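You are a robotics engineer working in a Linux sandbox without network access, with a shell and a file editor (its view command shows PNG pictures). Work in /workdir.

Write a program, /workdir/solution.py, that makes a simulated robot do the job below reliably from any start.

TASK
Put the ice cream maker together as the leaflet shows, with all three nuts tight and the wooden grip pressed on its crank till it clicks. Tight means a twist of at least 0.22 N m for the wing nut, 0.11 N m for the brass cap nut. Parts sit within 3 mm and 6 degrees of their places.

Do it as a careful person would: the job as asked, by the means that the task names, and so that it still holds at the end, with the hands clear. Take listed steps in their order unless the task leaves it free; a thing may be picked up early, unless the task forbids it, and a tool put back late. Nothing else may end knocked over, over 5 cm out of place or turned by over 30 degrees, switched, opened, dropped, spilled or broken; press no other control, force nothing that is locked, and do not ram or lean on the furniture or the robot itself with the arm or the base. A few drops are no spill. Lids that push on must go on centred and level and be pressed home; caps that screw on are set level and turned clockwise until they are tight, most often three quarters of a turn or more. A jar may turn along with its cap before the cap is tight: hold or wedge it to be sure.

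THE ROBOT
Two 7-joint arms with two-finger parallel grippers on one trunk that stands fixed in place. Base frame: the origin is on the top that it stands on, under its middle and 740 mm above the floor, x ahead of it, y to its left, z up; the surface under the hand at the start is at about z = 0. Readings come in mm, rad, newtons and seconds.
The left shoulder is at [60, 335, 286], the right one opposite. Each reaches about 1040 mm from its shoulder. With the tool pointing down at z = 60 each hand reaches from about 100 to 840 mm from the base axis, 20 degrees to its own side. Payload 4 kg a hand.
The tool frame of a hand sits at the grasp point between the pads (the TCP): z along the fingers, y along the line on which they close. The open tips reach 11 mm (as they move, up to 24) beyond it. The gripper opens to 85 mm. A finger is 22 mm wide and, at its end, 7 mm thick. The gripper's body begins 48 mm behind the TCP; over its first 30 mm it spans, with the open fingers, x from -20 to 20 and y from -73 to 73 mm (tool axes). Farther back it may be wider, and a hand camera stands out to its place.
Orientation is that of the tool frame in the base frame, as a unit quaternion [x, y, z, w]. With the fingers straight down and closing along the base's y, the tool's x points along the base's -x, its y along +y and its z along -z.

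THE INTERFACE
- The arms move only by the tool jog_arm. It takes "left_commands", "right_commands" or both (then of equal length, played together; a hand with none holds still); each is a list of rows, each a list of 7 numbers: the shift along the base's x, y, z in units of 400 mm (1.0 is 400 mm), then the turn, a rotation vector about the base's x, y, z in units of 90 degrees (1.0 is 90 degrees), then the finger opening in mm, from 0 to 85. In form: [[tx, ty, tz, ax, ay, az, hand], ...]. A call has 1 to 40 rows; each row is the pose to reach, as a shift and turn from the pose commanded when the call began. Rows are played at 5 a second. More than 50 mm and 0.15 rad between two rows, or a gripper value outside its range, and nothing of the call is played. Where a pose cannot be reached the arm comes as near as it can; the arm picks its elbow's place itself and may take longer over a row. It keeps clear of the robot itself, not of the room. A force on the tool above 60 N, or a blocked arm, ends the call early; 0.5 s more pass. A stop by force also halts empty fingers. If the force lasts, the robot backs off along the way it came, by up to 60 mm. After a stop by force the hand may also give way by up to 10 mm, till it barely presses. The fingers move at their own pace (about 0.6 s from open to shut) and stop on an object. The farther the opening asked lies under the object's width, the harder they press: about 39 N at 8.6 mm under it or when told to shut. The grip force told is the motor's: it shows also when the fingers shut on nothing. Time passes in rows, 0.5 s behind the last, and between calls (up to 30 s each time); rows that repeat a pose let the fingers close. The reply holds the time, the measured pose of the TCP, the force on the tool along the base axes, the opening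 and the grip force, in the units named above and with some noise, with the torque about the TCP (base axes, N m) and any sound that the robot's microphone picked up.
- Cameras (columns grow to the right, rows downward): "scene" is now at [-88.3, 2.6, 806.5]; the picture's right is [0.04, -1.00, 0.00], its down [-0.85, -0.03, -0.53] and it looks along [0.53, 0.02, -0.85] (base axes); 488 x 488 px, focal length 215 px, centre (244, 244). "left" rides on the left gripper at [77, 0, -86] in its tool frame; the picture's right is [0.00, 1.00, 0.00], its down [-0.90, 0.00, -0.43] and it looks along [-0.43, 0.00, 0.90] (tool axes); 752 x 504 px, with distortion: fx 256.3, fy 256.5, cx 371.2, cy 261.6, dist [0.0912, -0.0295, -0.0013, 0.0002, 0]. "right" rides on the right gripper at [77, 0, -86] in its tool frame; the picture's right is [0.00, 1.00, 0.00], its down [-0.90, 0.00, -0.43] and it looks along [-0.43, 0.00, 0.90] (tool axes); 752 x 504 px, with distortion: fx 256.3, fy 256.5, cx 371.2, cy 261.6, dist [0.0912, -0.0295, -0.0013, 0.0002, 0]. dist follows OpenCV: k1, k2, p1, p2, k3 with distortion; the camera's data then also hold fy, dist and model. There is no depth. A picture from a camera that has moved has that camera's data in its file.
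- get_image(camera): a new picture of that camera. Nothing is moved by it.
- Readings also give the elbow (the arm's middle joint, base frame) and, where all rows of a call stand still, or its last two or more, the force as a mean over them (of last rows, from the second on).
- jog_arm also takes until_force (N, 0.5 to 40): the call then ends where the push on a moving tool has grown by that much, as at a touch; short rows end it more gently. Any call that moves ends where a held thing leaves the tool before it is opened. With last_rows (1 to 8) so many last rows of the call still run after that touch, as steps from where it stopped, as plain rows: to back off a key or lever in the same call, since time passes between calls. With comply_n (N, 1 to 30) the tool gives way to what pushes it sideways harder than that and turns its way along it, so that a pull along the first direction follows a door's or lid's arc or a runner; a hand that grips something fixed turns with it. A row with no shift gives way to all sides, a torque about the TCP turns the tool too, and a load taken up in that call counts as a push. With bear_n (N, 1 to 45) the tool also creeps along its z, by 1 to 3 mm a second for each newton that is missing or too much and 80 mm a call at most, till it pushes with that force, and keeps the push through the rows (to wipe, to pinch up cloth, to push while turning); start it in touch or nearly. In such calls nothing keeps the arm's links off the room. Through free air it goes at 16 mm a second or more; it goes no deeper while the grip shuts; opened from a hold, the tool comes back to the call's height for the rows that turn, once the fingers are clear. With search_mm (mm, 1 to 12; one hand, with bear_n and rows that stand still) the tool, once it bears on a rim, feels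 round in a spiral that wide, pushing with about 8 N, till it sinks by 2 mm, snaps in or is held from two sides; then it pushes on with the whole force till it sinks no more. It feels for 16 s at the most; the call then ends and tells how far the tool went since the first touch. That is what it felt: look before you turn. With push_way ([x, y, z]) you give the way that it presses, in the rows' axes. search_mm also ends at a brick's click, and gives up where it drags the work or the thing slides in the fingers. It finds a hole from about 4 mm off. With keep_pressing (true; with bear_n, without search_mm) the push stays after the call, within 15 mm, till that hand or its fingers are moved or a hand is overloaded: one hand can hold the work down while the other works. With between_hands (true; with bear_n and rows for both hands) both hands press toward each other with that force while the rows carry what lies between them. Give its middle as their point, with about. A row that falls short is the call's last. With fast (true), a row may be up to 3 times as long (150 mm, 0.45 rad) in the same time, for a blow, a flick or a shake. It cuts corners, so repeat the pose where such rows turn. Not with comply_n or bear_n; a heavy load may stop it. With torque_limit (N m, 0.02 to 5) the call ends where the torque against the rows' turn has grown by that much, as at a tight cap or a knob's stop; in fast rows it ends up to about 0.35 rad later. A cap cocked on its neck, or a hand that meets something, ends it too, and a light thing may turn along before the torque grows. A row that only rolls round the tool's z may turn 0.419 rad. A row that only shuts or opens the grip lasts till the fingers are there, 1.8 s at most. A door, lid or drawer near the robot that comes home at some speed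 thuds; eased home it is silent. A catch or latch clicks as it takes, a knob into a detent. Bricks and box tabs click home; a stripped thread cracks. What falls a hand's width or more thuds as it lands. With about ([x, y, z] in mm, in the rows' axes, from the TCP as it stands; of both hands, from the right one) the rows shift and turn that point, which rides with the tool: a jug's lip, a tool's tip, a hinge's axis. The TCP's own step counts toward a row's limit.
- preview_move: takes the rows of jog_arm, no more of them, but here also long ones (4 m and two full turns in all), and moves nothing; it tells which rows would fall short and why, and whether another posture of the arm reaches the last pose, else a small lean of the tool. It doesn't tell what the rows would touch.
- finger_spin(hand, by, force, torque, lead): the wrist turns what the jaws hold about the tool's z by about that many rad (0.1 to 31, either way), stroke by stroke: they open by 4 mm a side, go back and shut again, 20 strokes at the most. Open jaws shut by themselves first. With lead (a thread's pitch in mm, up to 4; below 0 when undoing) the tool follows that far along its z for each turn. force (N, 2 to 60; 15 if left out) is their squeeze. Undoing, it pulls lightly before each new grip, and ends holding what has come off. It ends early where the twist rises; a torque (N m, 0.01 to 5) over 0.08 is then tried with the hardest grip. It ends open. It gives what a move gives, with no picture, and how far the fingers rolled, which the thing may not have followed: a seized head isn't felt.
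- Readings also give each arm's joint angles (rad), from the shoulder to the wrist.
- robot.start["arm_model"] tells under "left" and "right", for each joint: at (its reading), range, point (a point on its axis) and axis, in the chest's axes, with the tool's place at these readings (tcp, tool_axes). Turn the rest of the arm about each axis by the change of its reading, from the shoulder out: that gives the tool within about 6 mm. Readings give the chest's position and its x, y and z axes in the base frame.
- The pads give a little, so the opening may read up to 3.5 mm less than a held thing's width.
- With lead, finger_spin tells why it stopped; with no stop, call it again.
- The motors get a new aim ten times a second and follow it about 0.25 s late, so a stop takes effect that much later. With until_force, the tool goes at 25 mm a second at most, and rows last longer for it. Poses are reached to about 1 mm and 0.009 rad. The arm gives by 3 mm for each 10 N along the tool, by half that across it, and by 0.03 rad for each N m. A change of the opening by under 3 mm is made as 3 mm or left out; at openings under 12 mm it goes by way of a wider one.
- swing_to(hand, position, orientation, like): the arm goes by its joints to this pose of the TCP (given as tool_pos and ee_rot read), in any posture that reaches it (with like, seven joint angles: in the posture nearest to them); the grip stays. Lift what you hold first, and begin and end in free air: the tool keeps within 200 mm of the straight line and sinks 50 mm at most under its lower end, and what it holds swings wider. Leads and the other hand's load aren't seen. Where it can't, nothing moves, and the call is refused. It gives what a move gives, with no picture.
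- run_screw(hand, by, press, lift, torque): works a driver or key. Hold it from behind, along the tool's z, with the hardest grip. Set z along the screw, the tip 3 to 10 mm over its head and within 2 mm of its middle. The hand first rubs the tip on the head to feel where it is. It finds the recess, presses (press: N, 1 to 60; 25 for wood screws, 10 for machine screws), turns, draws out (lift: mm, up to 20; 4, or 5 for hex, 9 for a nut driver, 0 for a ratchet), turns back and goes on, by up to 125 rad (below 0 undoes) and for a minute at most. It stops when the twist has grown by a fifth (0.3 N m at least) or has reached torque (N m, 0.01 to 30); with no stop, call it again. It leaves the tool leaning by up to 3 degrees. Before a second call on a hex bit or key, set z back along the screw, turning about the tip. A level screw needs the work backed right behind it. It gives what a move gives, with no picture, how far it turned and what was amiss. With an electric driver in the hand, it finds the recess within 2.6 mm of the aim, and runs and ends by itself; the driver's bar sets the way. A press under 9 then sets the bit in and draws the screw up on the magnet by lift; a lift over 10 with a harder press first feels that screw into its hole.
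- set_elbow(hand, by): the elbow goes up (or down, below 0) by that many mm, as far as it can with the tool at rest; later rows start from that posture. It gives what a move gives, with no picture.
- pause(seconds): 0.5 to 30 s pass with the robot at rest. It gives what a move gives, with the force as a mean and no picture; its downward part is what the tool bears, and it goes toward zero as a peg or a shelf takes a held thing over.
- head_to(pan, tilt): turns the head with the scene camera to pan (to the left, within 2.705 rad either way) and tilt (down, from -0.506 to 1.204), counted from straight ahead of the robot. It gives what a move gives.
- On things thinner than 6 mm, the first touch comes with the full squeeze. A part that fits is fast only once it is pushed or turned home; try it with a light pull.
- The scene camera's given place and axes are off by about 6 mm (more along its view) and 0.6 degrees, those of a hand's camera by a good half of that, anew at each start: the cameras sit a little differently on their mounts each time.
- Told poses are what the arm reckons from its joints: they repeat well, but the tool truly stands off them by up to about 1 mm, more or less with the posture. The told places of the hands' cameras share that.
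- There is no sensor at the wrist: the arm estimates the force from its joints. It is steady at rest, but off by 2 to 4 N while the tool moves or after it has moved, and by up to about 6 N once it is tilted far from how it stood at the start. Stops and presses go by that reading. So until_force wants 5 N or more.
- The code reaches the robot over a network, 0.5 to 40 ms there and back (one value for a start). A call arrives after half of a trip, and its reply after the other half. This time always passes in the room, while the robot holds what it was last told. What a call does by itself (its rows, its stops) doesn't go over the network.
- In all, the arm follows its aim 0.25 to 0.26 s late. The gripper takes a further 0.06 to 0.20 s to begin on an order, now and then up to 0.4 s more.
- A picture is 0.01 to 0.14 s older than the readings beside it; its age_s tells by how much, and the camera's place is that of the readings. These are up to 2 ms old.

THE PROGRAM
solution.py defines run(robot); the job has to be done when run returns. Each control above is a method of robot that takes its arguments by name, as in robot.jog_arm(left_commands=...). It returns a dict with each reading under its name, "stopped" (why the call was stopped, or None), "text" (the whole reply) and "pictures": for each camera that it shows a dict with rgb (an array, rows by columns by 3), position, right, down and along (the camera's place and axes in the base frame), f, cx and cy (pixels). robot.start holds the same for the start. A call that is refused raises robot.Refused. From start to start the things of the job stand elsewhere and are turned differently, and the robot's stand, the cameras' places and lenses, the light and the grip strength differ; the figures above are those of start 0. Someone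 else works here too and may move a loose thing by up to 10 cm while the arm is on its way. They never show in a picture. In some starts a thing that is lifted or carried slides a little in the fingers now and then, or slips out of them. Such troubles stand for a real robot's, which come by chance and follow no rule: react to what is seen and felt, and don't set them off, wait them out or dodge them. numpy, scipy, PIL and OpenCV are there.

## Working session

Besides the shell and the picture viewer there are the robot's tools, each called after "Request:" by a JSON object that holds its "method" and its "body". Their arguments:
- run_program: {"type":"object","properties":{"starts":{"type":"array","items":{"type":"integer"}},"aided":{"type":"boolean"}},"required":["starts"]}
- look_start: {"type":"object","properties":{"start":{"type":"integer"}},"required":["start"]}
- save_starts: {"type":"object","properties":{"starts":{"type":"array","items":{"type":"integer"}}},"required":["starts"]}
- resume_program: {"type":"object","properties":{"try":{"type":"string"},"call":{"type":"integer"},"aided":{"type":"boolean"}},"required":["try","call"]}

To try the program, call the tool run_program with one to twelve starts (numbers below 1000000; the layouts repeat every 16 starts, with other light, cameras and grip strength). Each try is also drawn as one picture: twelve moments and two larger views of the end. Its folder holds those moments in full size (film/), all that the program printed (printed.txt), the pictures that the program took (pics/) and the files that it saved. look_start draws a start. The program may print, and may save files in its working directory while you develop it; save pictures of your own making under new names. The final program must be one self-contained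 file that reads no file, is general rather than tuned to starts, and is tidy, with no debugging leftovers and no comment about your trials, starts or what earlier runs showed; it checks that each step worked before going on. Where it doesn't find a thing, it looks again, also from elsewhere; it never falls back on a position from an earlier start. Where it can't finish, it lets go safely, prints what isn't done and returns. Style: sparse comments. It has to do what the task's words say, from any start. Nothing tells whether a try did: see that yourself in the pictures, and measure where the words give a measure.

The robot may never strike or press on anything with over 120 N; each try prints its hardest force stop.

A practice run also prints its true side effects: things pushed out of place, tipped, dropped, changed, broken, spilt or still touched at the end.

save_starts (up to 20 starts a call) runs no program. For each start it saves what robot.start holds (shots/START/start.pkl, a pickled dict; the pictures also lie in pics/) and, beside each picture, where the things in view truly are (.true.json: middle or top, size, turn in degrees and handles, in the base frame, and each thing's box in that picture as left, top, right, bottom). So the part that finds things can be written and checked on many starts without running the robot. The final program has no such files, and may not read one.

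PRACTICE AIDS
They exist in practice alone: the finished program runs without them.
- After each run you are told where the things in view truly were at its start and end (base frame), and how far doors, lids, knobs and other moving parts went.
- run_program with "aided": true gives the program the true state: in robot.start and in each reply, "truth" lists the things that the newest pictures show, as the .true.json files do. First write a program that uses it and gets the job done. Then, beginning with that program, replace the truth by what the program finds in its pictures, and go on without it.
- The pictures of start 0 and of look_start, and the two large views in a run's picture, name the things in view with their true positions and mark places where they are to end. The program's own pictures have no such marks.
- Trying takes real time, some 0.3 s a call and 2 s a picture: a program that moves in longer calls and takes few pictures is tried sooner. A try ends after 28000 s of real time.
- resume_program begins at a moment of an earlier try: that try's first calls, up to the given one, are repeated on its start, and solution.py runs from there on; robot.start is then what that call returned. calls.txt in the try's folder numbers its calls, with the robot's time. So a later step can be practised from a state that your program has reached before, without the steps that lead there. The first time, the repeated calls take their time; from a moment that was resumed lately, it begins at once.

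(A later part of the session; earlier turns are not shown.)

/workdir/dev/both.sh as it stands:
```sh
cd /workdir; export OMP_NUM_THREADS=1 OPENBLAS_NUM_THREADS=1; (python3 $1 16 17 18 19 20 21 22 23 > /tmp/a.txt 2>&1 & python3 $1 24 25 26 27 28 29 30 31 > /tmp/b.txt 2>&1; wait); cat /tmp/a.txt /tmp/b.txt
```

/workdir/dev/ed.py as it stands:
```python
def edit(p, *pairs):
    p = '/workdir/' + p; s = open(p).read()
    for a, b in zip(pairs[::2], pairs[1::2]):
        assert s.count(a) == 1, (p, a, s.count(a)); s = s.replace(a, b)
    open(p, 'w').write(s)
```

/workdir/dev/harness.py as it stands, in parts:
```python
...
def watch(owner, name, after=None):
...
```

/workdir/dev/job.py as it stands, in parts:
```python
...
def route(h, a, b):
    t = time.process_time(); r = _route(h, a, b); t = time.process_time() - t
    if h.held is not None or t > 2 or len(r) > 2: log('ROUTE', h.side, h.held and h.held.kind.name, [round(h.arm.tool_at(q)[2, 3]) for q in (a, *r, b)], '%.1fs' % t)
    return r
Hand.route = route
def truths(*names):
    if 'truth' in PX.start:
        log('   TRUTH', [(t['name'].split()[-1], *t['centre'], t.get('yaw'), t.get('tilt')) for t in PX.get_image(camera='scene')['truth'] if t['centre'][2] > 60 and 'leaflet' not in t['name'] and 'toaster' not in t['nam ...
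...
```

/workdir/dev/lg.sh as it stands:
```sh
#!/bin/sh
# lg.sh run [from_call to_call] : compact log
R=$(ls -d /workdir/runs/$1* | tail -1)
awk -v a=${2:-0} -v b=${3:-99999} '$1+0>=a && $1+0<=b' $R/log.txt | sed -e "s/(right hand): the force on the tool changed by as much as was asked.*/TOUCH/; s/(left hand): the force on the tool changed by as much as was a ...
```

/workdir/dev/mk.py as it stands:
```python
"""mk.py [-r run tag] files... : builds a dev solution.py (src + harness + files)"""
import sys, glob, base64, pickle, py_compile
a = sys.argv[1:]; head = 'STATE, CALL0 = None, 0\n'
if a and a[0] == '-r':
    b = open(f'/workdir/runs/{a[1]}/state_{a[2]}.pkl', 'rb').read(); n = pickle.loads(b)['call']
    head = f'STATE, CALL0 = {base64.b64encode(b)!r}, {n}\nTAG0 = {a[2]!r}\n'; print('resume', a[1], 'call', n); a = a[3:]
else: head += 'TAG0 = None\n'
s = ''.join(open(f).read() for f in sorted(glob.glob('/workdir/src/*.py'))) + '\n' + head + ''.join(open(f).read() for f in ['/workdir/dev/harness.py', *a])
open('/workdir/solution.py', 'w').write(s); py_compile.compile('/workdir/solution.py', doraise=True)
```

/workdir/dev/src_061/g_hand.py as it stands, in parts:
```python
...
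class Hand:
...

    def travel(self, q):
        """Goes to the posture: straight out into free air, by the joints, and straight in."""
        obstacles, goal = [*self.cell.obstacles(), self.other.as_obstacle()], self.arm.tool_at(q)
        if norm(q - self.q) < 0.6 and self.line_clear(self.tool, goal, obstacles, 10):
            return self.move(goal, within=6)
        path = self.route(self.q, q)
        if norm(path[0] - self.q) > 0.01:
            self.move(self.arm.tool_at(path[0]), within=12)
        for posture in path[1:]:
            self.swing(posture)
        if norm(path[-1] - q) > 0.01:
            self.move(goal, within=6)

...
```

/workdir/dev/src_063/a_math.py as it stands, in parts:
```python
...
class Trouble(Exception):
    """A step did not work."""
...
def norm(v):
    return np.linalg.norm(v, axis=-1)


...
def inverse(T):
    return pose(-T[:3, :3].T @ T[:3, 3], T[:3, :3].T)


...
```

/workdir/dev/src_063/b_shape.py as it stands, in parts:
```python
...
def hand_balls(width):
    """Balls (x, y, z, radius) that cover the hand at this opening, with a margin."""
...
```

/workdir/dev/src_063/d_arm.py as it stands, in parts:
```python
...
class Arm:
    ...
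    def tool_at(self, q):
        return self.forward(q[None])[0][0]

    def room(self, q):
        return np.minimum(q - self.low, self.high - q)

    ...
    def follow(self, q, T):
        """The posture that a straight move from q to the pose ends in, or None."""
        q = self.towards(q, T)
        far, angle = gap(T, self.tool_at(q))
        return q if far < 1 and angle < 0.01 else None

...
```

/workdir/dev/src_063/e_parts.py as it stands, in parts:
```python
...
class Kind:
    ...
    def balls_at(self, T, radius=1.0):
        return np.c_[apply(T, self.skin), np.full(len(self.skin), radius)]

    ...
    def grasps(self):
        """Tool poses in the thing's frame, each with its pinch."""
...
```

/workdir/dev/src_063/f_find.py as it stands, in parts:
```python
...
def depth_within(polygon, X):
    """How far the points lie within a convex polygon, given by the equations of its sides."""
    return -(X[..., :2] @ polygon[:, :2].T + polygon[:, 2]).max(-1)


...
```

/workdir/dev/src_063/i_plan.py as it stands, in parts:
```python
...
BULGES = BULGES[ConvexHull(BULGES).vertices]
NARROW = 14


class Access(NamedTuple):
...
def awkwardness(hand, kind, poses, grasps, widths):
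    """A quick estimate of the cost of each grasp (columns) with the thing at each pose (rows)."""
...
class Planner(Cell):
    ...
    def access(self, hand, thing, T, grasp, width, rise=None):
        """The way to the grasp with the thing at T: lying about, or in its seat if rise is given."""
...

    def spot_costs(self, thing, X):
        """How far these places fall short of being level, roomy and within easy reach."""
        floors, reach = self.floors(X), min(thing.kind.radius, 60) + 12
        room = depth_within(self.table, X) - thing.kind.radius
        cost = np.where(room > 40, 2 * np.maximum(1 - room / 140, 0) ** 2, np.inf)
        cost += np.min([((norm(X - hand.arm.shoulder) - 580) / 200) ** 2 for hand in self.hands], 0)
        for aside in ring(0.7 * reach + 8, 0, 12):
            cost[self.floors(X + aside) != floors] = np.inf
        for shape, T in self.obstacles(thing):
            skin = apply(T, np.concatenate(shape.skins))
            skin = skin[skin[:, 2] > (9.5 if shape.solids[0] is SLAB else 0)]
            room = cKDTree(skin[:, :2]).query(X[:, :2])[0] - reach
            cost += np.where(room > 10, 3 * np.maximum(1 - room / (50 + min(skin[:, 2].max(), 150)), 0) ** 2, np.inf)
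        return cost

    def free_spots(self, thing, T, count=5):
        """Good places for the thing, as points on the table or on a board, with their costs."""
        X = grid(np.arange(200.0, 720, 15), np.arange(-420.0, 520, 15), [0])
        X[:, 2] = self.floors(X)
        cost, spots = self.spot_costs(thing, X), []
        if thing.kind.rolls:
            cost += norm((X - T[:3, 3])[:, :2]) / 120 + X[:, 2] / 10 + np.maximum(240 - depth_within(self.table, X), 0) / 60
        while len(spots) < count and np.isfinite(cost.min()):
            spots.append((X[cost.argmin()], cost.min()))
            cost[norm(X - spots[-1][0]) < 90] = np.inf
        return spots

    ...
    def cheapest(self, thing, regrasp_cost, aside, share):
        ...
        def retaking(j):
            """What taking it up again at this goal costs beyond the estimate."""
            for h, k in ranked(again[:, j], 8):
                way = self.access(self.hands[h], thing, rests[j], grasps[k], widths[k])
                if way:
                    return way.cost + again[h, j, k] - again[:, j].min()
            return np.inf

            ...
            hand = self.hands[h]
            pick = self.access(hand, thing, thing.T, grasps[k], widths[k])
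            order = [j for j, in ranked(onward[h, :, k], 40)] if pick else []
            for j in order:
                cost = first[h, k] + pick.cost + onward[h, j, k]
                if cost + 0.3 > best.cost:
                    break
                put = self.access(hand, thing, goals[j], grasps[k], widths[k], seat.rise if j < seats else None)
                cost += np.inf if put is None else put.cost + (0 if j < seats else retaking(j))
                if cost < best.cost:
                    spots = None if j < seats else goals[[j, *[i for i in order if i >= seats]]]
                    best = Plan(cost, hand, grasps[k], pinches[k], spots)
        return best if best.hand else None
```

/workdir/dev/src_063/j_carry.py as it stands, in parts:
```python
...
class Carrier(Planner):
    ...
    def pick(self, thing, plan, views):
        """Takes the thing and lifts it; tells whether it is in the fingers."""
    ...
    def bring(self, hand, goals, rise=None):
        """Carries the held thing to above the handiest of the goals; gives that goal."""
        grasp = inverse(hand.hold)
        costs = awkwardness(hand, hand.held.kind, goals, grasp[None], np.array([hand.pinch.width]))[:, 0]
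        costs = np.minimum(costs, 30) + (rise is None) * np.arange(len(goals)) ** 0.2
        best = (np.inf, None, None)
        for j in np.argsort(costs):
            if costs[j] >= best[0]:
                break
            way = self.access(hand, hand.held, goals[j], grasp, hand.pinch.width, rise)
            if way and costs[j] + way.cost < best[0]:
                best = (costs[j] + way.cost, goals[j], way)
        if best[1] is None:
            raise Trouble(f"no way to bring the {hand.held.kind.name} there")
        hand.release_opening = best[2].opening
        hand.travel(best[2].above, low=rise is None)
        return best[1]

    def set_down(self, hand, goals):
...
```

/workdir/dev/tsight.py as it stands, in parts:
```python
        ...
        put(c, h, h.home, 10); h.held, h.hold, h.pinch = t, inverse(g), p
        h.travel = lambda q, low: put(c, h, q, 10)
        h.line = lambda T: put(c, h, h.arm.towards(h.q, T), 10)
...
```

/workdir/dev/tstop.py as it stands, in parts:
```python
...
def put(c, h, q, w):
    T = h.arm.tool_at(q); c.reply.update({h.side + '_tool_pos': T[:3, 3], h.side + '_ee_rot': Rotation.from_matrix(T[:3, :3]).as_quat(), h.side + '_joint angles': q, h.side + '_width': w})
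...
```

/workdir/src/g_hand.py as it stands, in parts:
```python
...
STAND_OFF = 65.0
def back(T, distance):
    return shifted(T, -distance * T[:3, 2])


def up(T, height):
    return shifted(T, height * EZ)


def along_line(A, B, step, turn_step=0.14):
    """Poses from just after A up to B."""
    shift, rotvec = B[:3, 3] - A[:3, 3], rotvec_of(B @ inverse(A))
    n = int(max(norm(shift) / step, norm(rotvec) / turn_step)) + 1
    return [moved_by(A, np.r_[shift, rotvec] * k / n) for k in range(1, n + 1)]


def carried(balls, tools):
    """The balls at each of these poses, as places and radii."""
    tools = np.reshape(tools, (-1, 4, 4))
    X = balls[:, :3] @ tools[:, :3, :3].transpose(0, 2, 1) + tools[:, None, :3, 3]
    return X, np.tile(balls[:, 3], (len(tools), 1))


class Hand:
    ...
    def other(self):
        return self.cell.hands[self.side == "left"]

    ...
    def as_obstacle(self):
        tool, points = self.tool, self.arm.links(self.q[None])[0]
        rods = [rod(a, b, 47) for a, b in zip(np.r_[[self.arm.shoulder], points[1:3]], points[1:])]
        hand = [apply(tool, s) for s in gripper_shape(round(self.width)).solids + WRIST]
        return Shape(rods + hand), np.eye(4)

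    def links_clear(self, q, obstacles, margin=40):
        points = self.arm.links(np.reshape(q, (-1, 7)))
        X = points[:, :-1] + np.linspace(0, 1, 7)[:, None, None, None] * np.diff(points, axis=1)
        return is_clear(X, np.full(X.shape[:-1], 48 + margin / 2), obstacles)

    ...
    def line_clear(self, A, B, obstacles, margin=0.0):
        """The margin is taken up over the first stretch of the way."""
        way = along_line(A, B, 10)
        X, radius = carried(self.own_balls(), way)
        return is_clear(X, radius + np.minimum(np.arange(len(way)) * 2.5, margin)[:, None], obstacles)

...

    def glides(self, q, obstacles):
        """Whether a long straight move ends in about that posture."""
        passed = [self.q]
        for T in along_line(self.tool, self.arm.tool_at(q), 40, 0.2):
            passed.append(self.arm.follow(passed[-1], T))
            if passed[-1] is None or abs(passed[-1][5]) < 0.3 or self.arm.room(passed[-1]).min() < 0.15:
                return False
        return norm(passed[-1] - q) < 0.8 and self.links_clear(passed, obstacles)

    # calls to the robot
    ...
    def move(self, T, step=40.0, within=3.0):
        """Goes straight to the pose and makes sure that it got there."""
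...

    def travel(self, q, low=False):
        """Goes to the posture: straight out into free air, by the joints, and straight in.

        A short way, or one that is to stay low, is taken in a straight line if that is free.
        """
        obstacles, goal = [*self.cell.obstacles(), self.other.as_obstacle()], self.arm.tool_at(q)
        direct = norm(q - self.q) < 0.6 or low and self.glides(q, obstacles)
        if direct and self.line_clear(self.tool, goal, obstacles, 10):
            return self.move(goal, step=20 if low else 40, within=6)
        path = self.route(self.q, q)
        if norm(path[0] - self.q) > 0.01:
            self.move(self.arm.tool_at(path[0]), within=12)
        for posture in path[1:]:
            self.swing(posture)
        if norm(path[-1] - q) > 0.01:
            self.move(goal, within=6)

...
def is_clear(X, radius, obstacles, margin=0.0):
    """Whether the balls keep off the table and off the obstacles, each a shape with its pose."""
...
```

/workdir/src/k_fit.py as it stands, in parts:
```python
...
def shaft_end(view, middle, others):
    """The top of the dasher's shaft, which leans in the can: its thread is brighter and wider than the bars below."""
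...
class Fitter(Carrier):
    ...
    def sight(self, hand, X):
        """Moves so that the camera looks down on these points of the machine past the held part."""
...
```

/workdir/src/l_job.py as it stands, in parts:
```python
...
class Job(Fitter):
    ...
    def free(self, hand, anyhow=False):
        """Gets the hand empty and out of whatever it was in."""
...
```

```bash
cd /workdir && cp -r src dev/src_064 && python3 - <<'E'
exec(open('dev/ed.py').read())
edit('src/g_hand.py', '''    def glides(self, q, obstacles):
        """Whether a long straight move ends in about that posture."""
        passed = [self.q]
        for T in along_line(self.tool, self.arm.tool_at(q), 40, 0.2):
            passed.append(self.arm.follow(passed[-1], T))
            if passed[-1] is None or abs(passed[-1][5]) < 0.3 or self.arm.room(passed[-1]).min() < 0.15:
                return False
        return norm(passed[-1] - q) < 0.8 and self.links_clear(passed, obstacles)
''', '''    def glides(self, q, corners, obstacles):
        """Whether the arm gets from q through these poses in straight moves, well within its joints' ranges."""
        passed = [q]
        for corner in corners:
            for T in along_line(self.arm.tool_at(passed[-1]), corner, 40, 0.2):
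                passed.append(self.arm.follow(passed[-1], T))
                if passed[-1] is None or abs(passed[-1][5]) < 0.3 or self.arm.room(passed[-1]).min() < 0.15:
                    return False
        return self.links_clear(passed, obstacles)
''', '''    def travel(self, q, low=False):
        """Goes to the posture: straight out into free air, by the joints, and straight in.

        A short way, or one that is to stay low, is taken in a straight line if that is free.
        """
        obstacles, goal = [*self.cell.obstacles(), self.other.as_obstacle()], self.arm.tool_at(q)
        direct = norm(q - self.q) < 0.6 or low and self.glides(q, obstacles)
        if direct and self.line_clear(self.tool, goal, obstacles, 10):
            return self.move(goal, step=20 if low else 40, within=6)
''', '''    def travel(self, q):
        """Goes to the posture: a short way in a straight line, else out into free air, by the joints, and in."""
        obstacles, goal = [*self.cell.obstacles(), self.other.as_obstacle()], self.arm.tool_at(q)
        if norm(q - self.q) < 0.6 and self.line_clear(self.tool, goal, obstacles, 10):
            return self.move(goal, within=6)
''')
edit('src/i_plan.py', '''    def spot_costs(self, thing, X):''', '''    def low_way(self, hand, thing, grasp, width, q, put):
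        """The corners of a straight carry close over the table, from the posture q to above the access, or None."""
        A, B, obstacles = hand.arm.tool_at(q), hand.arm.tool_at(put.above), self.obstacles(thing)
        load = np.r_[hand_balls(round(width)), thing.kind.balls_at(inverse(grasp))]
        for corners, line in (([B], (A, B)), ([up(A, 45), up(B, 45), B], (up(A, 45), up(B, 45)))):
            if is_clear(*carried(load + [0, 0, 0, 8], along_line(*line, 10)), obstacles):
                return corners if hand.glides(q, [*corners, put.tool, back(put.tool, STAND_OFF)], obstacles) else None
        return None

    def spot_costs(self, thing, X):''',
'''        if thing.kind.rolls:
            cost += norm((X - T[:3, 3])[:, :2]) / 120 + X[:, 2] / 10 + np.maximum(240 - depth_within(self.table, X), 0) / 60
''', '''        cost += norm((X - T[:3, 3])[:, :2]) / 150
        if thing.kind.rolls:
            cost += X[:, 2] / 10 + np.maximum(240 - depth_within(self.table, X), 0) / 60
''',
'''                cost += np.inf if put is None else put.cost + (0 if j < seats else retaking(j))
''', '''                cost += np.inf if put is None else put.cost + (0 if j < seats else retaking(j))
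                if cost < best.cost and j >= seats:
                    cost += DETOUR * (not self.low_way(hand, thing, grasps[k], widths[k], pick.above, put))
''', '''NARROW = 14
''', '''NARROW = 14
DETOUR = 3.0
''')
edit('src/j_carry.py', '''        grasp = inverse(hand.hold)
        costs = awkwardness(hand, hand.held.kind, goals, grasp[None], np.array([hand.pinch.width]))[:, 0]
        costs = np.minimum(costs, 30) + (rise is None) * np.arange(len(goals)) ** 0.2
        best = (np.inf, None, None)
        for j in np.argsort(costs):
            if costs[j] >= best[0]:
                break
            way = self.access(hand, hand.held, goals[j], grasp, hand.pinch.width, rise)
            if way and costs[j] + way.cost < best[0]:
                best = (costs[j] + way.cost, goals[j], way)
        if best[1] is None:
            raise Trouble(f"no way to bring the {hand.held.kind.name} there")
        hand.release_opening = best[2].opening
        hand.travel(best[2].above, low=rise is None)
        return best[1]
''', '''        thing, grasp, width = hand.held, inverse(hand.hold), hand.pinch.width
        costs = awkwardness(hand, thing.kind, goals, grasp[None], np.array([width]))[:, 0]
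        costs = np.minimum(costs, 30) + (rise is None) * np.arange(len(goals)) ** 0.2
        options = [(np.inf, None, None, None)]
        for j in np.argsort(costs):
            if costs[j] >= options[0][0]:
                break
            way = self.access(hand, thing, goals[j], grasp, width, rise)
            if way:
                corners = None if rise else self.low_way(hand, thing, grasp, width, hand.q, way)
                options.append((costs[j] + way.cost + DETOUR * (not rise and not corners), goals[j], way, corners))
                options.sort(key=lambda option: option[0])
        _, goal, way, corners = options[0]
        if way is None:
            raise Trouble(f"no way to bring the {thing.kind.name} there")
        hand.release_opening = way.opening
        for T in corners or ():
            hand.move(T, step=20, within=6)
        if not corners:
            hand.travel(way.above)
        return goal
''')
E
sed -i 's/h.travel = lambda q, low:/h.travel = lambda q:/' dev/tsight.py; time sh dev/both.sh dev/tstop.py
```

```text
0 wi 14:m z67 L123 9:m z70 L3 | wi 11:m z59 L130 6:m z62 L3 | gr 9:m z82 L223
1 wi 6:m z70 L38 | wi 12:m z62 L362 | gr 7:m z82 L183
2 wi 7:m z70 L307 | wi 8:m z62 L94 | gr 12:m z70 L149 7:m z74 L209
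3 wi 11:m z67 L44 6:m z70 L3 | wi 11:m z67 L68 6:m z70 L15 | gr 7:m z82 L151
4 wi 6:m z62 L26 | wi 7:m z62 L86 | gr 6:m z82 L174
5 wi 10:m z59 L4 7:m z62 L21 | wi 7:m z70 L272 | gr 9:m z82 L178
6 da 15:m z83 L33 | wi 14:m z67 L76 9:m z70 L15 | wi 13:m z59 L240 11:m z59 L0 8:m z70 L162 | gr 7:m z82 L221
7 da 9:mmm z191 L313 | wi 12:m z59 L192 7:m z62 L3 | wi 10:m z62 L25 | gr 7:m z82 L176
carries 36 mean z, L [ 72.5  120.08] over 200: 0 slowest plan 4.1
8 da 9:mmm z136 L381 | wi 6:m z70 L211 | wi 10:m z59 L32 7:m z62 L3 | gr 11:m z70 L133 7:m z74 L209
9 da 20:m z91 L87 | wi 7:m z62 L62 | wi 9:m z70 L91 | gr 6:m z74 L347
10 wi 9:m z59 L18 7:m z62 L3 | wi 7:m z70 L50 | gr 11:m z70 L163 6:m z82 L12
11 wi 7:m z62 L33 | wi 10:m z67 L65 6:m z70 L3 | gr 12:m z70 L225 6:m z82 L12
12 wi 8:m z70 L34 | wi 7:mmm z115 L358 | gr 10:msm z172 L397
13 wi 7:m z70 L335 | wi P 12:m z59 L14 7:m z62 L21 | gr 8:mmm z119 L481
14 wi 7:m z62 L46 | wi 12:m z67 L216 7:m z70 L15 | gr 8:m z74 L87
15 da 20:msm z262 L648 | wi 13:m z67 L49 8:m z70 L3 | wi 9:m z62 L106 | gr 7:m z82 L223
carries 36 mean z, L [ 81.8  143.77] over 200: 1 slowest plan 6.2
real	1m4.155s
user	1m54.210s
sys	0m3.115s
```

```bash
cd /workdir && grep -l "travel\|glides" dev/*.py; time sh dev/both.sh dev/tdrop.py | cut -c1-260; sh dev/both.sh dev/tnear.py | cut -c1-200
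```

```text
dev/exp.py
dev/tsight.py
dev/x16.py
0 can90 F|das90 F|lid0 F|fra174 PPPPPPPP FAIL|win90 LSF|win0 SF|cra0 F|cap90 LSF|gri72 SF
1 can90 F|das90 LF|lid0 F|fra90 S26F|win0 F|win127 PLSF|cra160 L56SF|cap90 SF|gri72 F
2 can90 PF|das90 LF|lid0 F|fra174 PPPPPPPP FAIL|win0 F|win0 SF|cra160 L56SF|cap148 L18SF|gri85 SF
3 can90 PP FAIL|das90 PF|lid0 F|fra90 S26F|win127 LSF|win127 LSF|cra160 L56SF|cap90 SF|gri0 F
4 can90 F|das90 F|lid0 F|fra0 F|win0 SF|win0 F|cra160 L56SF|cap90 SF|gri180 LSF
5 can90 PPPPPPPP FAIL 60s|das90 F|lid0 F|fra90  FAIL|win0 F|win127 LSF|cra90 LSF|cap90 SF|gri99 LSF
6 can90 PPPPPPPP FAIL|das90 F|lid0 SF|fra174 PPPPPPPP FAIL|win90 LSF|win0 SF|cra90 SF|cap148 LSF|gri85 SF
7 can90 PPPPPPPP FAIL|das90 F|lid0 F|fra90 S26F|win90 LSF|win127 LSF|cra90 SF|cap148 LSF|gri72 SF
8 can90 F|das90 LF|lid0 F|fra0 F|win0 SF|win90 SF|cra90 LSF|cap90 SF|gri180 L27SF
9 can90 PPF|das90 LF|lid0 F|fra174 PPPPPPPP FAIL|win90 LSF|win127 LSF|cra90 SF|cap148 L18SF|gri180 L27SF
10 can90 PF|das90 F|lid0 F|fra174 PPPPPPPP FAIL|win90 SF|win127 L34SF|cra0 F|cap90 SF|gri0 F
11 can90 PPPPPPPP FAIL|das90 F|lid0 F|fra174 PPPPPPPP FAIL|win0 F|win127 LSF|cra90 SF|cap90 SF|gri85 SF
12 can90 PPPPPPPP FAIL|das90 F|lid0 F|fra174 PPPPPPPP FAIL|win0 F|win0 F|cra0 SF|cap148 LSF|gri85 SF
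13 can90 PF|das90 F|lid0 F|fra0 F|win90 SF|win90 SF|cra0 F|cap180 LSF|gri85 SF
14 can90 PF|das90 F|lid0 F|fra174 PPPPPPPP FAIL|win0 SF|win127 PLSF|cra160 L56SF|cap180 L26SF|gri0 F
15 can90 PPPPPPPP FAIL 30s|das90 LF|lid0 F|fra0 F|win90 LSF|win127 PLSF|cra90 SF|cap90 LSF|gri99 SF
0 boar(456,-139) PSF|boar(411,179) LSF|boar(323,86) LSF
1 boar(461,-205) PSF|pail(438,-70) SF|boar(529,-129) SF
2 boar(509,-80) SF|boar(577,-295) LSF|boar(206,96) LSF
3 pail(330,-40) LSF|boar(220,-12) LSF|boar(376,145) SF
4 boar(91,253) PLSF|pail(326,-13) PSF|boar(400,-189) LSF
5 boar(613,24) SF|pail(462,65) LSF|pail(293,-16) PPLSF 21s
6 pail(463,34) PLSF|boar(618,31) LSF|boar(553,-49) PSF
7 boar(411,186) LSF|boar(213,3) SF|boar(507,-107) LSF
8 pail(490,-22) LSF|boar(467,-183) LSF|boar(316,86) SF
9 pail(270,-36) PSF|leaf(383,-213) LSF|pail(284,21) LSF
10 boar(379,72) SF|boar(406,101) SF|boar(516,-143) LSF
11 boar(326,30) LSF|boar(281,-23) LSF|pail(309,-47) LSF
12 boar(446,-160) PSF|pail(279,6) SF|pail(479,-110) PSF
13 boar(484,186) LSF|pail(281,-115) PPLSF 27s|pail(442,-193) SF
14 pail(384,70) PPSF|boar(522,-62) LSF|boar(361,130) LSF
15 boar(561,-142) LSF|pail(492,-91) LSF|pail(495,-97) SF
real	4m10.948s
user	8m6.408s
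sys	0m4.429s
```

```bash
cd /workdir
python3 - <<'E'
s = open('/workdir/dev/job.py').read()
if 'LOW' not in s:
    s = s.replace("def truths(", "watch(Carrier, 'bring', lambda r, c, h, *a: 'LOW q %s' % h.q)\ndef truths(", 1)
    open('/workdir/dev/job.py', 'w').write(s)
E
python3 dev/mk.py dev/job.py
```

```text
(no output)
```

Request:
{"method": "run_program", "body": {"starts": [256,262,265,269,271,261]}}

```text
start 256: the program ran to its end; ended at 2117 s after 807 calls; force stops 0; side effects: none; picture: runs/065_start256/film.png
truly, at the start (base frame, mm): ice cream pail middle [346.0, -64.0, 104.0], turned 135.0 degrees; cream can middle [153.0, 159.0, 81.0], turned 58.0 degrees; dasher middle [450.0, 117.0, 32.0], turned 95.0 degrees; can lid middle [511.0, -214.0, 21.0], turned 135.0 degrees; cross frame middle [664.0, -254.0, 29.0], turned -135.0 degrees; crank arm middle [582.0, -155.0, 26.0], turned 135.0 degrees; wing nut middle [779.0, -137.0, 9.0], turned -24.0 degrees; wing nut middle [764.0, -258.0, 8.0], turned 5.0 degrees; brass cap nut middle [533.0, 106.0, 10.0], turned -73.0 degrees; crank grip middle [621.0, 25.0, 12.0], turned 113.0 degrees; ice cream parts board middle [241.0, 205.0, 9.0], turned 134.0 degrees; ice cream maker leaflet middle [384.0, -449.0, 133.0], turned 122.0 degrees; ice cream parts board middle [603.0, -193.0, 9.0], turned 135.0 degrees
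truly, at the end (base frame, mm): ice cream pail middle [345.0, -66.0, 104.0], turned 134.0 degrees; cream can middle [345.0, -67.0, 89.0], turned -136.0 degrees; can lid middle [345.0, -67.0, 166.0], turned 101.0 degrees; cross frame middle [346.0, -67.0, 192.0], turned -46.0 degrees; crank arm middle [371.0, -44.0, 221.0], turned 43.0 degrees; wing nut middle [421.0, -146.0, 205.0], turned -153.0 degrees; wing nut middle [269.0, 13.0, 205.0], turned 48.0 degrees; brass cap nut middle [347.0, -66.0, 226.0], turned 118.0 degrees; crank grip middle [396.0, -21.0, 236.0], turned 10.0 degrees; ice cream maker leaflet middle [384.0, -449.0, 133.0], turned 122.0 degrees
truly, parts that move: toaster browning dial turns from 0 (shut) to 250 (open) degrees: 100 at the start, 100 to 100 on the way, 100 at the end; toaster cancel button slides from 0 (shut) to 2 (open) mm: -0 at the start, -0 to -0 on the way, -0 at the end; toaster lever slides from 0 (shut) to 76 (open) mm: -0 at the start, -0 to -0 on the way, -0 at the end
Trouble in pressing the lid on: the right hand did not get there (stopped in row 6 (right hand): the held thing left the tool; the commanded pose is now the measured one)
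Trouble in freeing the right hand: the lid slipped out of the fingers
The ice cream maker is put together.

start 262: the program ran to its end; ended at 2088 s after 1003 calls; force stops 0; side effects: none; picture: runs/065_start262/film.png
truly, at the start (base frame, mm): ice cream pail middle [382.0, -28.0, 104.0], turned 135.0 degrees; cream can middle [233.0, 154.0, 81.0], turned -92.0 degrees; dasher middle [424.0, 121.0, 32.0], turned 120.0 degrees; can lid middle [569.0, -152.0, 21.0], turned 135.0 degrees; cross frame middle [722.0, -192.0, 29.0], turned -135.0 degrees; crank arm middle [640.0, -93.0, 26.0], turned 135.0 degrees; wing nut middle [814.0, -173.0, 8.0], turned 46.0 degrees; wing nut middle [679.0, 74.0, 8.0], turned -155.0 degrees; brass cap nut middle [748.0, -317.0, 10.0], turned 19.0 degrees; crank grip middle [616.0, 95.0, 12.0], turned 26.0 degrees; ice cream maker leaflet middle [453.0, -393.0, 133.0], turned 134.0 degrees; ice cream parts board middle [292.0, 257.0, 9.0], turned 133.0 degrees
truly, at the end (base frame, mm): ice cream pail middle [380.0, -33.0, 104.0], turned 132.0 degrees; cream can middle [380.0, -33.0, 89.0], turned -63.0 degrees; can lid middle [380.0, -33.0, 166.0], turned -153.0 degrees; cross frame middle [380.0, -33.0, 192.0], turned -48.0 degrees; crank arm middle [640.0, -93.0, 26.0], turned 135.0 degrees; wing nut middle [539.0, -409.0, 11.0], turned -111.0 degrees; wing nut middle [679.0, 74.0, 8.0], turned -155.0 degrees; brass cap nut middle [748.0, -317.0, 10.0], turned 19.0 degrees; crank grip middle [616.0, 95.0, 12.0], turned 26.0 degrees; ice cream maker leaflet middle [453.0, -393.0, 133.0], turned 134.0 degrees
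truly, parts that move: toaster browning dial turns from 0 (shut) to 250 (open) degrees: 100 at the start, 100 to 100 on the way, 100 at the end; toaster cancel button slides from 0 (shut) to 2 (open) mm: -0 at the start, -0 to -0 on the way, -0 at the end
Trouble in putting the can in: the can slipped out of the fingers
Trouble in tightening wing nut 1: the wing nut does not go in
Trouble in freeing the right hand: the right hand did not get there (stopped in row 8 (right hand): the held thing left the tool; the commanded pose is now the measured one)
Trouble in freeing the right hand: the wing nut slipped out of the fingers
Trouble in tightening wing nut 1: the wing nut does not go in
Trouble in tightening wing nut 1: the wing nut does not go in
Trouble in freeing the right hand: the wing nut slipped out of the fingers
Trouble in tightening wing nut 1: the wing nut is not to be found
Trouble in tightening wing nut 1: the wing nut is not to be found
Not done: tightening wing nut 1, tightening wing nut 2, putting the crank on, tightening the cap nut, pressing the grip on, turning the crank to the label

start 265: the program ran to its end; ended at 1920 s after 733 calls; force stops 0; side effects: none; picture: runs/065_start265/film.png
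truly, at the start (base frame, mm): ice cream pail middle [382.0, -28.0, 104.0], turned 135.0 degrees; cream can middle [187.0, 113.0, 79.0], turned 126.0 degrees; dasher middle [158.0, 283.0, 36.0], turned 122.0 degrees; can lid middle [536.0, -192.0, 21.0], turned -132.0 degrees; cross frame middle [722.0, -192.0, 29.0], turned -135.0 degrees; crank arm middle [655.0, -82.0, 26.0], turned -159.0 degrees; wing nut middle [577.0, 111.0, 8.0], turned 28.0 degrees; wing nut middle [794.0, -211.0, 8.0], turned -102.0 degrees; brass cap nut middle [559.0, 56.0, 10.0], turned -126.0 degrees; crank grip middle [798.0, -49.0, 17.0], turned 30.0 degrees; ice cream parts board middle [279.0, 251.0, 9.0], turned 135.0 degrees; ice cream maker leaflet middle [437.0, -412.0, 133.0], turned 140.0 degrees
truly, at the end (base frame, mm): ice cream pail middle [381.0, -29.0, 104.0], turned 131.0 degrees; cream can middle [379.0, -29.0, 89.0], turned -6.0 degrees; can lid middle [380.0, -29.0, 166.0], turned 19.0 degrees; cross frame middle [380.0, -28.0, 192.0], turned -48.0 degrees; crank arm middle [405.0, -6.0, 221.0], turned 41.0 degrees; wing nut middle [308.0, 53.0, 205.0], turned -132.0 degrees; wing nut middle [453.0, -112.0, 205.0], turned 49.0 degrees; brass cap nut middle [381.0, -27.0, 226.0], turned 75.0 degrees; crank grip middle [430.0, 16.0, 236.0], turned 0.0 degrees; ice cream maker leaflet middle [437.0, -412.0, 133.0], turned 140.0 degrees
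truly, parts that move: toaster browning dial turns from 0 (shut) to 250 (open) degrees: 100 at the start, 100 to 100 on the way, 100 at the end; toaster lever slides from 0 (shut) to 76 (open) mm: -0 at the start, -0 to -0 on the way, -0 at the end; toaster cancel button slides from 0 (shut) to 2 (open) mm: -0 at the start, -0 to -0 on the way, -0 at the end
The ice cream maker is put together.

start 269: the program ran to its end; ended at 2029 s after 766 calls; force stops 0; side effects: none; picture: runs/065_start269/film.png
truly, at the start (base frame, mm): ice cream pail middle [382.0, -99.0, 104.0], turned 135.0 degrees; cream can middle [247.0, 57.0, 81.0], turned -149.0 degrees; dasher middle [241.0, 417.0, 32.0], turned -19.0 degrees; can lid middle [576.0, -215.0, 21.0], turned 132.0 degrees; cross frame middle [727.0, -262.0, 29.0], turned -138.0 degrees; crank arm middle [669.0, -142.0, 26.0], turned 51.0 degrees; wing nut middle [542.0, 95.0, 8.0], turned -128.0 degrees; wing nut middle [623.0, -61.0, 9.0], turned -127.0 degrees; brass cap nut middle [428.0, 62.0, 10.0], turned -120.0 degrees; crank grip middle [642.0, -3.0, 12.0], turned -80.0 degrees; ice cream maker leaflet middle [401.0, -454.0, 133.0], turned 127.0 degrees; ice cream parts board middle [279.0, 180.0, 9.0], turned 135.0 degrees; ice cream parts board middle [669.0, -198.0, 9.0], turned 132.0 degrees
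truly, at the end (base frame, mm): ice cream pail middle [379.0, -101.0, 104.0], turned 133.0 degrees; cream can middle [378.0, -102.0, 89.0], turned 136.0 degrees; can lid middle [378.0, -102.0, 166.0], turned 6.0 degrees; cross frame middle [378.0, -102.0, 192.0], turned -47.0 degrees; crank arm middle [403.0, -79.0, 222.0], turned 41.0 degrees; wing nut middle [453.0, -182.0, 205.0], turned 125.0 degrees; wing nut middle [304.0, -20.0, 205.0], turned -15.0 degrees; brass cap nut middle [379.0, -101.0, 226.0], turned -16.0 degrees; crank grip middle [428.0, -57.0, 237.0], turned -167.0 degrees; ice cream maker leaflet middle [402.0, -455.0, 133.0], turned 127.0 degrees
truly, parts that move: toaster browning dial turns from 0 (shut) to 250 (open) degrees: 100 at the start, 100 to 100 on the way, 100 at the end; toaster cancel button slides from 0 (shut) to 2 (open) mm: -0 at the start, -0 to -0 on the way, -0 at the end; toaster lever slides from 0 (shut) to 76 (open) mm: -0 at the start, -0 to -0 on the way, -0 at the end
Trouble in tightening the cap nut: the cap nut turns without getting tight
The ice cream maker is put together.

start 271: the program ran to its end; ended at 2251 s after 904 calls; force stops 0; side effects: none; picture: runs/065_start271/film.png
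truly, at the start (base frame, mm): ice cream pail middle [382.0, -99.0, 104.0], turned 135.0 degrees; cream can middle [157.0, 2.0, 77.0], turned 65.0 degrees; dasher middle [435.0, 27.0, 32.0], turned 36.0 degrees; can lid middle [585.0, -245.0, 21.0], turned 137.0 degrees; cross frame middle [787.0, -259.0, 29.0], turned 34.0 degrees; crank arm middle [695.0, -158.0, 26.0], turned -154.0 degrees; wing nut middle [551.0, 67.0, 8.0], turned 145.0 degrees; wing nut middle [637.0, -314.0, 16.0], turned -141.0 degrees; brass cap nut middle [472.0, 67.0, 10.0], turned -126.0 degrees; crank grip middle [558.0, -17.0, 12.0], turned 142.0 degrees; ice cream maker leaflet middle [432.0, -479.0, 133.0], turned 140.0 degrees; ice cream parts board middle [259.0, 158.0, 9.0], turned 137.0 degrees; ice cream parts board middle [676.0, -220.0, 9.0], turned 137.0 degrees
truly, at the end (base frame, mm): ice cream pail middle [381.0, -98.0, 104.0], turned 133.0 degrees; cream can middle [381.0, -98.0, 89.0], turned -169.0 degrees; can lid middle [381.0, -98.0, 166.0], turned 118.0 degrees; cross frame middle [382.0, -99.0, 192.0], turned 133.0 degrees; crank arm middle [406.0, -76.0, 221.0], turned 42.0 degrees; wing nut middle [307.0, -17.0, 205.0], turned -71.0 degrees; wing nut middle [456.0, -179.0, 205.0], turned -87.0 degrees; brass cap nut middle [382.0, -98.0, 226.0], turned -44.0 degrees; crank grip middle [432.0, -54.0, 237.0], turned 119.0 degrees; ice cream maker leaflet middle [432.0, -479.0, 133.0], turned 140.0 degrees
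truly, parts that move: toaster browning dial turns from 0 (shut) to 250 (open) degrees: 100 at the start, 100 to 100 on the way, 100 at the end; toaster cancel button slides from 0 (shut) to 2 (open) mm: -0 at the start, -0 to -0 on the way, -0 at the end; toaster lever slides from 0 (shut) to 76 (open) mm: -0 at the start, -0 to -0 on the way, -0 at the end
Trouble in pressing the lid on: the right hand did not get there (stopped in row 4 (right hand): the held thing left the tool; the commanded pose is now the measured one)
Trouble in freeing the right hand: the lid slipped out of the fingers
Trouble in tightening wing nut 2: the wing nut slipped out of the fingers
The ice cream maker is put together.

start 261: the program ran to its end; ended at 2220 s after 855 calls; force stops 0; side effects: none; picture: runs/065_start261/film.png
truly, at the start (base frame, mm): ice cream pail middle [393.0, -19.0, 104.0], turned 132.0 degrees; cream can middle [266.0, 172.0, 81.0], turned -97.0 degrees; dasher middle [129.0, 398.0, 32.0], turned -127.0 degrees; can lid middle [569.0, -152.0, 21.0], turned 135.0 degrees; cross frame middle [775.0, -180.0, 27.0], turned -116.0 degrees; crank arm middle [640.0, -93.0, 26.0], turned 135.0 degrees; wing nut middle [480.0, 208.0, 8.0], turned -100.0 degrees; wing nut middle [606.0, 109.0, 8.0], turned 94.0 degrees; brass cap nut middle [504.0, 163.0, 10.0], turned 131.0 degrees; crank grip middle [796.0, -16.0, 12.0], turned -65.0 degrees; ice cream parts board middle [291.0, 259.0, 9.0], turned 136.0 degrees; ice cream parts board middle [661.0, -131.0, 9.0], turned 135.0 degrees; ice cream maker leaflet middle [437.0, -397.0, 133.0], turned 129.0 degrees
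truly, at the end (base frame, mm): ice cream pail middle [394.0, -17.0, 104.0], turned 127.0 degrees; cream can middle [394.0, -18.0, 89.0], turned 11.0 degrees; can lid middle [394.0, -17.0, 166.0], turned -59.0 degrees; cross frame middle [394.0, -17.0, 192.0], turned -53.0 degrees; crank arm middle [421.0, 3.0, 221.0], turned 35.0 degrees; wing nut middle [461.0, -105.0, 205.0], turned 27.0 degrees; wing nut middle [328.0, 71.0, 205.0], turned 76.0 degrees; brass cap nut middle [395.0, -16.0, 226.0], turned -141.0 degrees; crank grip middle [448.0, 23.0, 237.0], turned 3.0 degrees; ice cream maker leaflet middle [437.0, -397.0, 133.0], turned 129.0 degrees
truly, parts that move: toaster browning dial turns from 0 (shut) to 250 (open) degrees: 100 at the start, 100 to 100 on the way, 100 at the end; toaster cancel button slides from 0 (shut) to 2 (open) mm: -0 at the start, -0 to -0 on the way, -0 at the end
Trouble in putting the can in: the can slipped out of the fingers
Trouble in pressing the grip on: the left hand did not get there (stopped in row 7 (left hand): the held thing left the tool; the commanded pose is now the measured one)
Trouble in freeing the left hand: the grip slipped out of the fingers
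The ice cream maker is put together.
```

```bash
cd /workdir && X='free ->|until_force.: 10' W=170 sh dev/lg.sh 065_start262 255 470 | cut -c1-170 | head -90
```

```text
257 608s close_in frame -> True low 10.0 
258 610s jog_arm r uf8 [720.7, -192.6, 45.6] F [1.8, 0.6, 0.7] Mz 0.04 w 54.8 
262 614s check_hold -> . frame pinch at [ 0.2 0. 14.2] axis [ 0.102 -0. -0.995] w 33.1 sup 0.91 
262 614s pick frame -> True 
262 614s ROUTE right frame [95, 95, 323, 273] 0.1s
264 620s bring -> [380.8 -28.5 181.1] z[-0.001 -0.001 1. ] yaw 135.3 LOW q [ 0.6 0.3 -0.1 1.5 -0.1 1.2 1.7] 
267 622s check_hold -> . frame pinch at [ 0.9 0.1 14.3] axis [ 0.123 0.001 -0.992] w 33.1 sup 0.92 
267 622s locate pail -> True [381.3 -28.7 0. ] z[-0. 0.001 1. ] yaw -45.1 sup 0.93 like 0.78 
267 622s find_pail -> None [381.3 -28.7 0. ] z[-0. 0.001 1. ] yaw -45.1 
267 622s locate lid -> True [381.4 -29.7 153.1] z[-0.001 0.001 1. ] yaw 74.8 sup 0.87 like 0.84 
273 634s jog_arm r uf7 [383.3, -31.3, 246.5] F [1.7, 1.7, -0.3] Mz 0.19 w 33.1 
273 634s feed -> [381.4 -29.7 181. ] z[-0. 0.001 1. ] yaw 134.9 held at [381.5 -29.4 219.5] z[-0.001 0.003 1. ] yaw 135.2 
276 642s jog_arm r uf7 [382.8, -30.7, 210.1] F [0.3, 2.9, 1.1] Mz 0.13 w 33.1 row 28 TOUCH
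276 642s feed -> [381.3 -28.6 181. ] z[-0. 0.001 1. ] yaw 134.9 held at [381.1 -28.6 183.1] z[-0.002 -0.003 1. ] yaw 134.7 
280 646s locate frame -> True [381.2 -29.1 181.1] z[-0. 0.001 1. ] yaw 134.8 sup 0.89 like 0.88 
280 646s STATE s4 call 280
280 646s ===== 5 tightening wing nut 1
286 657s study wing nut -> [1] [ 805. -163.9 8.6] z[ 0.72 -0.694 -0. ] yaw 46.0 like 0.82 
290 667s study wing nut -> [2] [ 805.2 -164. 8.5] z[ 0.719 -0.695 0. ] yaw 46.0 like 0.82 0.75 (1.7s)
290 667s plan wing nut -> [5] right cost 12.8 lean 30/0 pinch [ 0. 0. 17.] w38 at [-3.5 0. 18.6] [ 575. -198. 16.5] z[-0. -1. 0.] yaw 0.0 
299 680s close_in wing nut -> True low -0.4 
300 682s jog_arm r uf8 [813.2, -171.6, 25.7] F [-0.3, 0.2, 1.6] Mz 0.13 w 58.0 
304 687s check_hold -> . wing nut pinch at [-3.1 0.2 18.4] axis [0.861 0.004 0.509] w 38.9 sup 0.88 
304 687s pick wing nut -> True 
305 690s bring -> [ 575. -198. 17.] z[-0. -1. 0.] yaw 0.0 LOW q [ 0.6 0.9 0.2 1.3 0.4 1.2 -2.2] 
307 691s check_hold -> . wing nut pinch at [-3.2 0.2 18.4] axis [0.858 0.008 0.514] w 38.9 sup 0.91 
309 694s jog_arm r uf8 [574.8, -207.8, 44.5] F [1.0, 2.2, 0.9] Mz 0.03 w 38.9 
310 697s jog_arm r uf6 [575.2, -209.0, 33.6] F [1.1, 1.3, 2.2] Mz -0.03 w 38.9 
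316 704s study wing nut -> [1] [ 575.2 -198.3 16.6] z[ 0.002 -1. -0. ] yaw 0.1 like 0.86 
320 715s study wing nut -> [2] [ 574.6 -198.4 16.5] z[ 0.014 -1. 0.001] yaw 0.8 like 0.82 0.70 (1.8s)
320 715s plan wing nut -> [5] right cost 6.5 lean 45/0 pinch [ 0. 0. 17.] w38 at [-6.5 0. 18.6] [ 575. -210. 8.] yaw -165.0 
329 730s close_in wing nut -> True low 0.0 
330 733s jog_arm r uf8 [575.0, -223.3, 34.6] F [-0.6, 1.5, 1.1] Mz -0.2 w 58.3 
334 737s check_hold -> . wing nut pinch at [-7.2 0. 18.8] axis [-0.703 -0. -0.711] w 38.9 sup 0.89 
334 737s pick wing nut -> True 
335 742s bring -> [ 575. -210. 8.] yaw -165.0 LOW q [ 0.1 1. 0.5 1.3 -1.1 1.6 -0.6] 
337 743s check_hold -> . wing nut pinch at [-7.5 0.1 18.8] axis [-0.704 0.016 -0.71 ] w 38.9 sup 0.83 
339 746s jog_arm r uf8 [580.1, -227.7, 42.8] F [-0.2, 0.5, 1.7] Mz 0.06 w 38.9 
340 749s jog_arm r uf6 [580.3, -227.7, 33.2] F [-0.9, 2.3, 2.2] Mz -0.04 w 38.9 
348 765s study wing nut -> [1] [ 574.4 -210.4 8. ] yaw -164.6 like 0.83 
351 776s study wing nut -> [2] [ 574.7 -210.2 8. ] yaw -165.1 like 0.85 0.84 (1.6s)
351 776s plan wing nut -> [5] right cost 0.0 lean 0/0 pinch [0. 0. 9.] w17 at [ 0. 0. 18.3] final 
359 787s close_in wing nut -> True low 0.0 
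360 790s jog_arm r uf8 [574.6, -209.5, 35.5] F [0.3, 2.1, 2.4] Mz 0.07 w 36.5 
364 794s check_hold -> . wing nut pinch at [ 0.4 0. 18.3] axis [ 0.01 0. -1. ] w 16.8 sup 0.81 
364 794s pick wing nut -> True 
364 794s ROUTE right wing nut [86, 196, 313, 263] 0.1s
367 803s bring -> [ 458.9 -106.5 200.7] z[-0. 0.001 1. ] yaw -60.1 LOW q [ 0.5 0.4 -0. 1.5 0. 1.2 1.6] 
370 805s check_hold -> . wing nut pinch at [ 1.6 0. 18.3] axis [ 0.015 0.001 -1. ] w 16.5 sup 0.80 
370 805s locate frame -> True [381.5 -28.9 181. ] yaw 134.4 sup 0.81 like 0.78 
370 805s find_pail -> None [381.5 -28.9 0. ] yaw -45.6 
370 805s pin_top -> . [ 459. -106.5 207. ] from [0.5 1. 0. ] eye [ -0.7 -0.1 143.9] 
374 813s jog_arm r uf7 [459.6, -107.5, 230.5] F [0.9, 2.3, 2.5] Mz 0.07 w 16.5 row 14 TOUCH
377 815s check_hold -> . wing nut pinch at [ 2.1 0. 18.3] axis [ 0.025 0.002 -1. ] w 16.5 sup 0.81 
380 820s jog_arm r uf7 [461.5, -108.6, 236.8] F [0.9, 2.1, 1.3] Mz 0.03 w 16.5 row 9 TOUCH
386 827s jog_arm r uf7 [458.8, -109.1, 230.5] F [0.8, 2.5, 1.4] Mz 0.07 w 16.5 row 13 TOUCH
392 834s jog_arm r uf7 [461.0, -107.5, 237.1] F [1.2, 1.6, 0.6] Mz 0.09 w 16.5 row 7 TOUCH
395 836s check_hold -> . wing nut pinch at [ 2.3 0. 18.3] axis [ 0.032 0.003 -0.999] w 16.5 sup 0.83 
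400 842s jog_arm r uf7 [459.4, -109.3, 235.5] F [-0.4, 1.2, 2.5] Mz 0.03 w 16.5 row 7 TOUCH
406 848s jog_arm r uf7 [459.6, -108.2, 236.5] F [1.1, 1.3, 0.4] Mz -0.02 w 16.5 row 7 TOUCH
410 853s jog_arm r uf7 [460.9, -110.4, 237.0] F [1.2, 1.8, 2.0] Mz -0.03 w 16.5 row 7 TOUCH
413 854s check_hold -> . wing nut pinch at [ 2.3 -0. 18.3] axis [ 0.035 0.003 -0.999] w 16.5 sup 0.81 
418 861s jog_arm r uf7 [462.5, -109.0, 237.1] F [-0.2, 1.7, 2.8] Mz -0.07 w 16.5 row 8 TOUCH
424 868s jog_arm r uf7 [462.2, -107.9, 237.1] F [0.6, 0.2, 2.6] Mz 0.03 w 16.5 row 8 TOUCH
429 873s jog_arm r uf7 [461.2, -107.3, 237.2] F [0.1, 1.8, 1.8] Mz 0.07 w 16.5 row 7 TOUCH
432 875s check_hold -> . wing nut pinch at [ 2.2 -0. 18.3] axis [ 0.039 0.005 -0.999] w 16.5 sup 0.81 
437 880s jog_arm r uf7 [460.4, -107.1, 237.2] F [-0.5, 1.0, 1.4] Mz 0.11 w 16.5 row 7 TOUCH
443 887s jog_arm r uf7 [458.9, -109.3, 235.0] F [0.3, 0.1, 2.4] Mz 0.09 w 16.5 row 8 TOUCH
449 895s jog_arm r uf7 [458.4, -110.0, 230.5] F [1.4, 1.3, 1.7] Mz 0.01 w 16.5 row 14 TOUCH
452 897s check_hold -> . wing nut pinch at [ 2.3 -0.1 18.4] axis [ 0.043 0.007 -0.999] w 16.5 sup 0.82 
455 903s jog_arm r uf7 [458.2, -110.2, 230.8] F [0.7, 2.3, 2.7] Mz 0.0 w 16.5 row 13 TOUCH
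461 909s jog_arm r uf7 [458.7, -110.8, 236.2] F [-1.2, 3.7, 4.0] Mz 0.0 w 16.5 row 7 TOUCH
467 916s jog_arm r uf7 [460.5, -111.4, 237.6] F [1.5, 1.9, 3.0] Mz 0.07 w 16.5 row 7 TOUCH
470 917s check_hold -> . wing nut pinch at [ 2.4 -0.1 18.4] axis [ 0.054 0.008 -0.999] w 16.5 sup 0.83 
```

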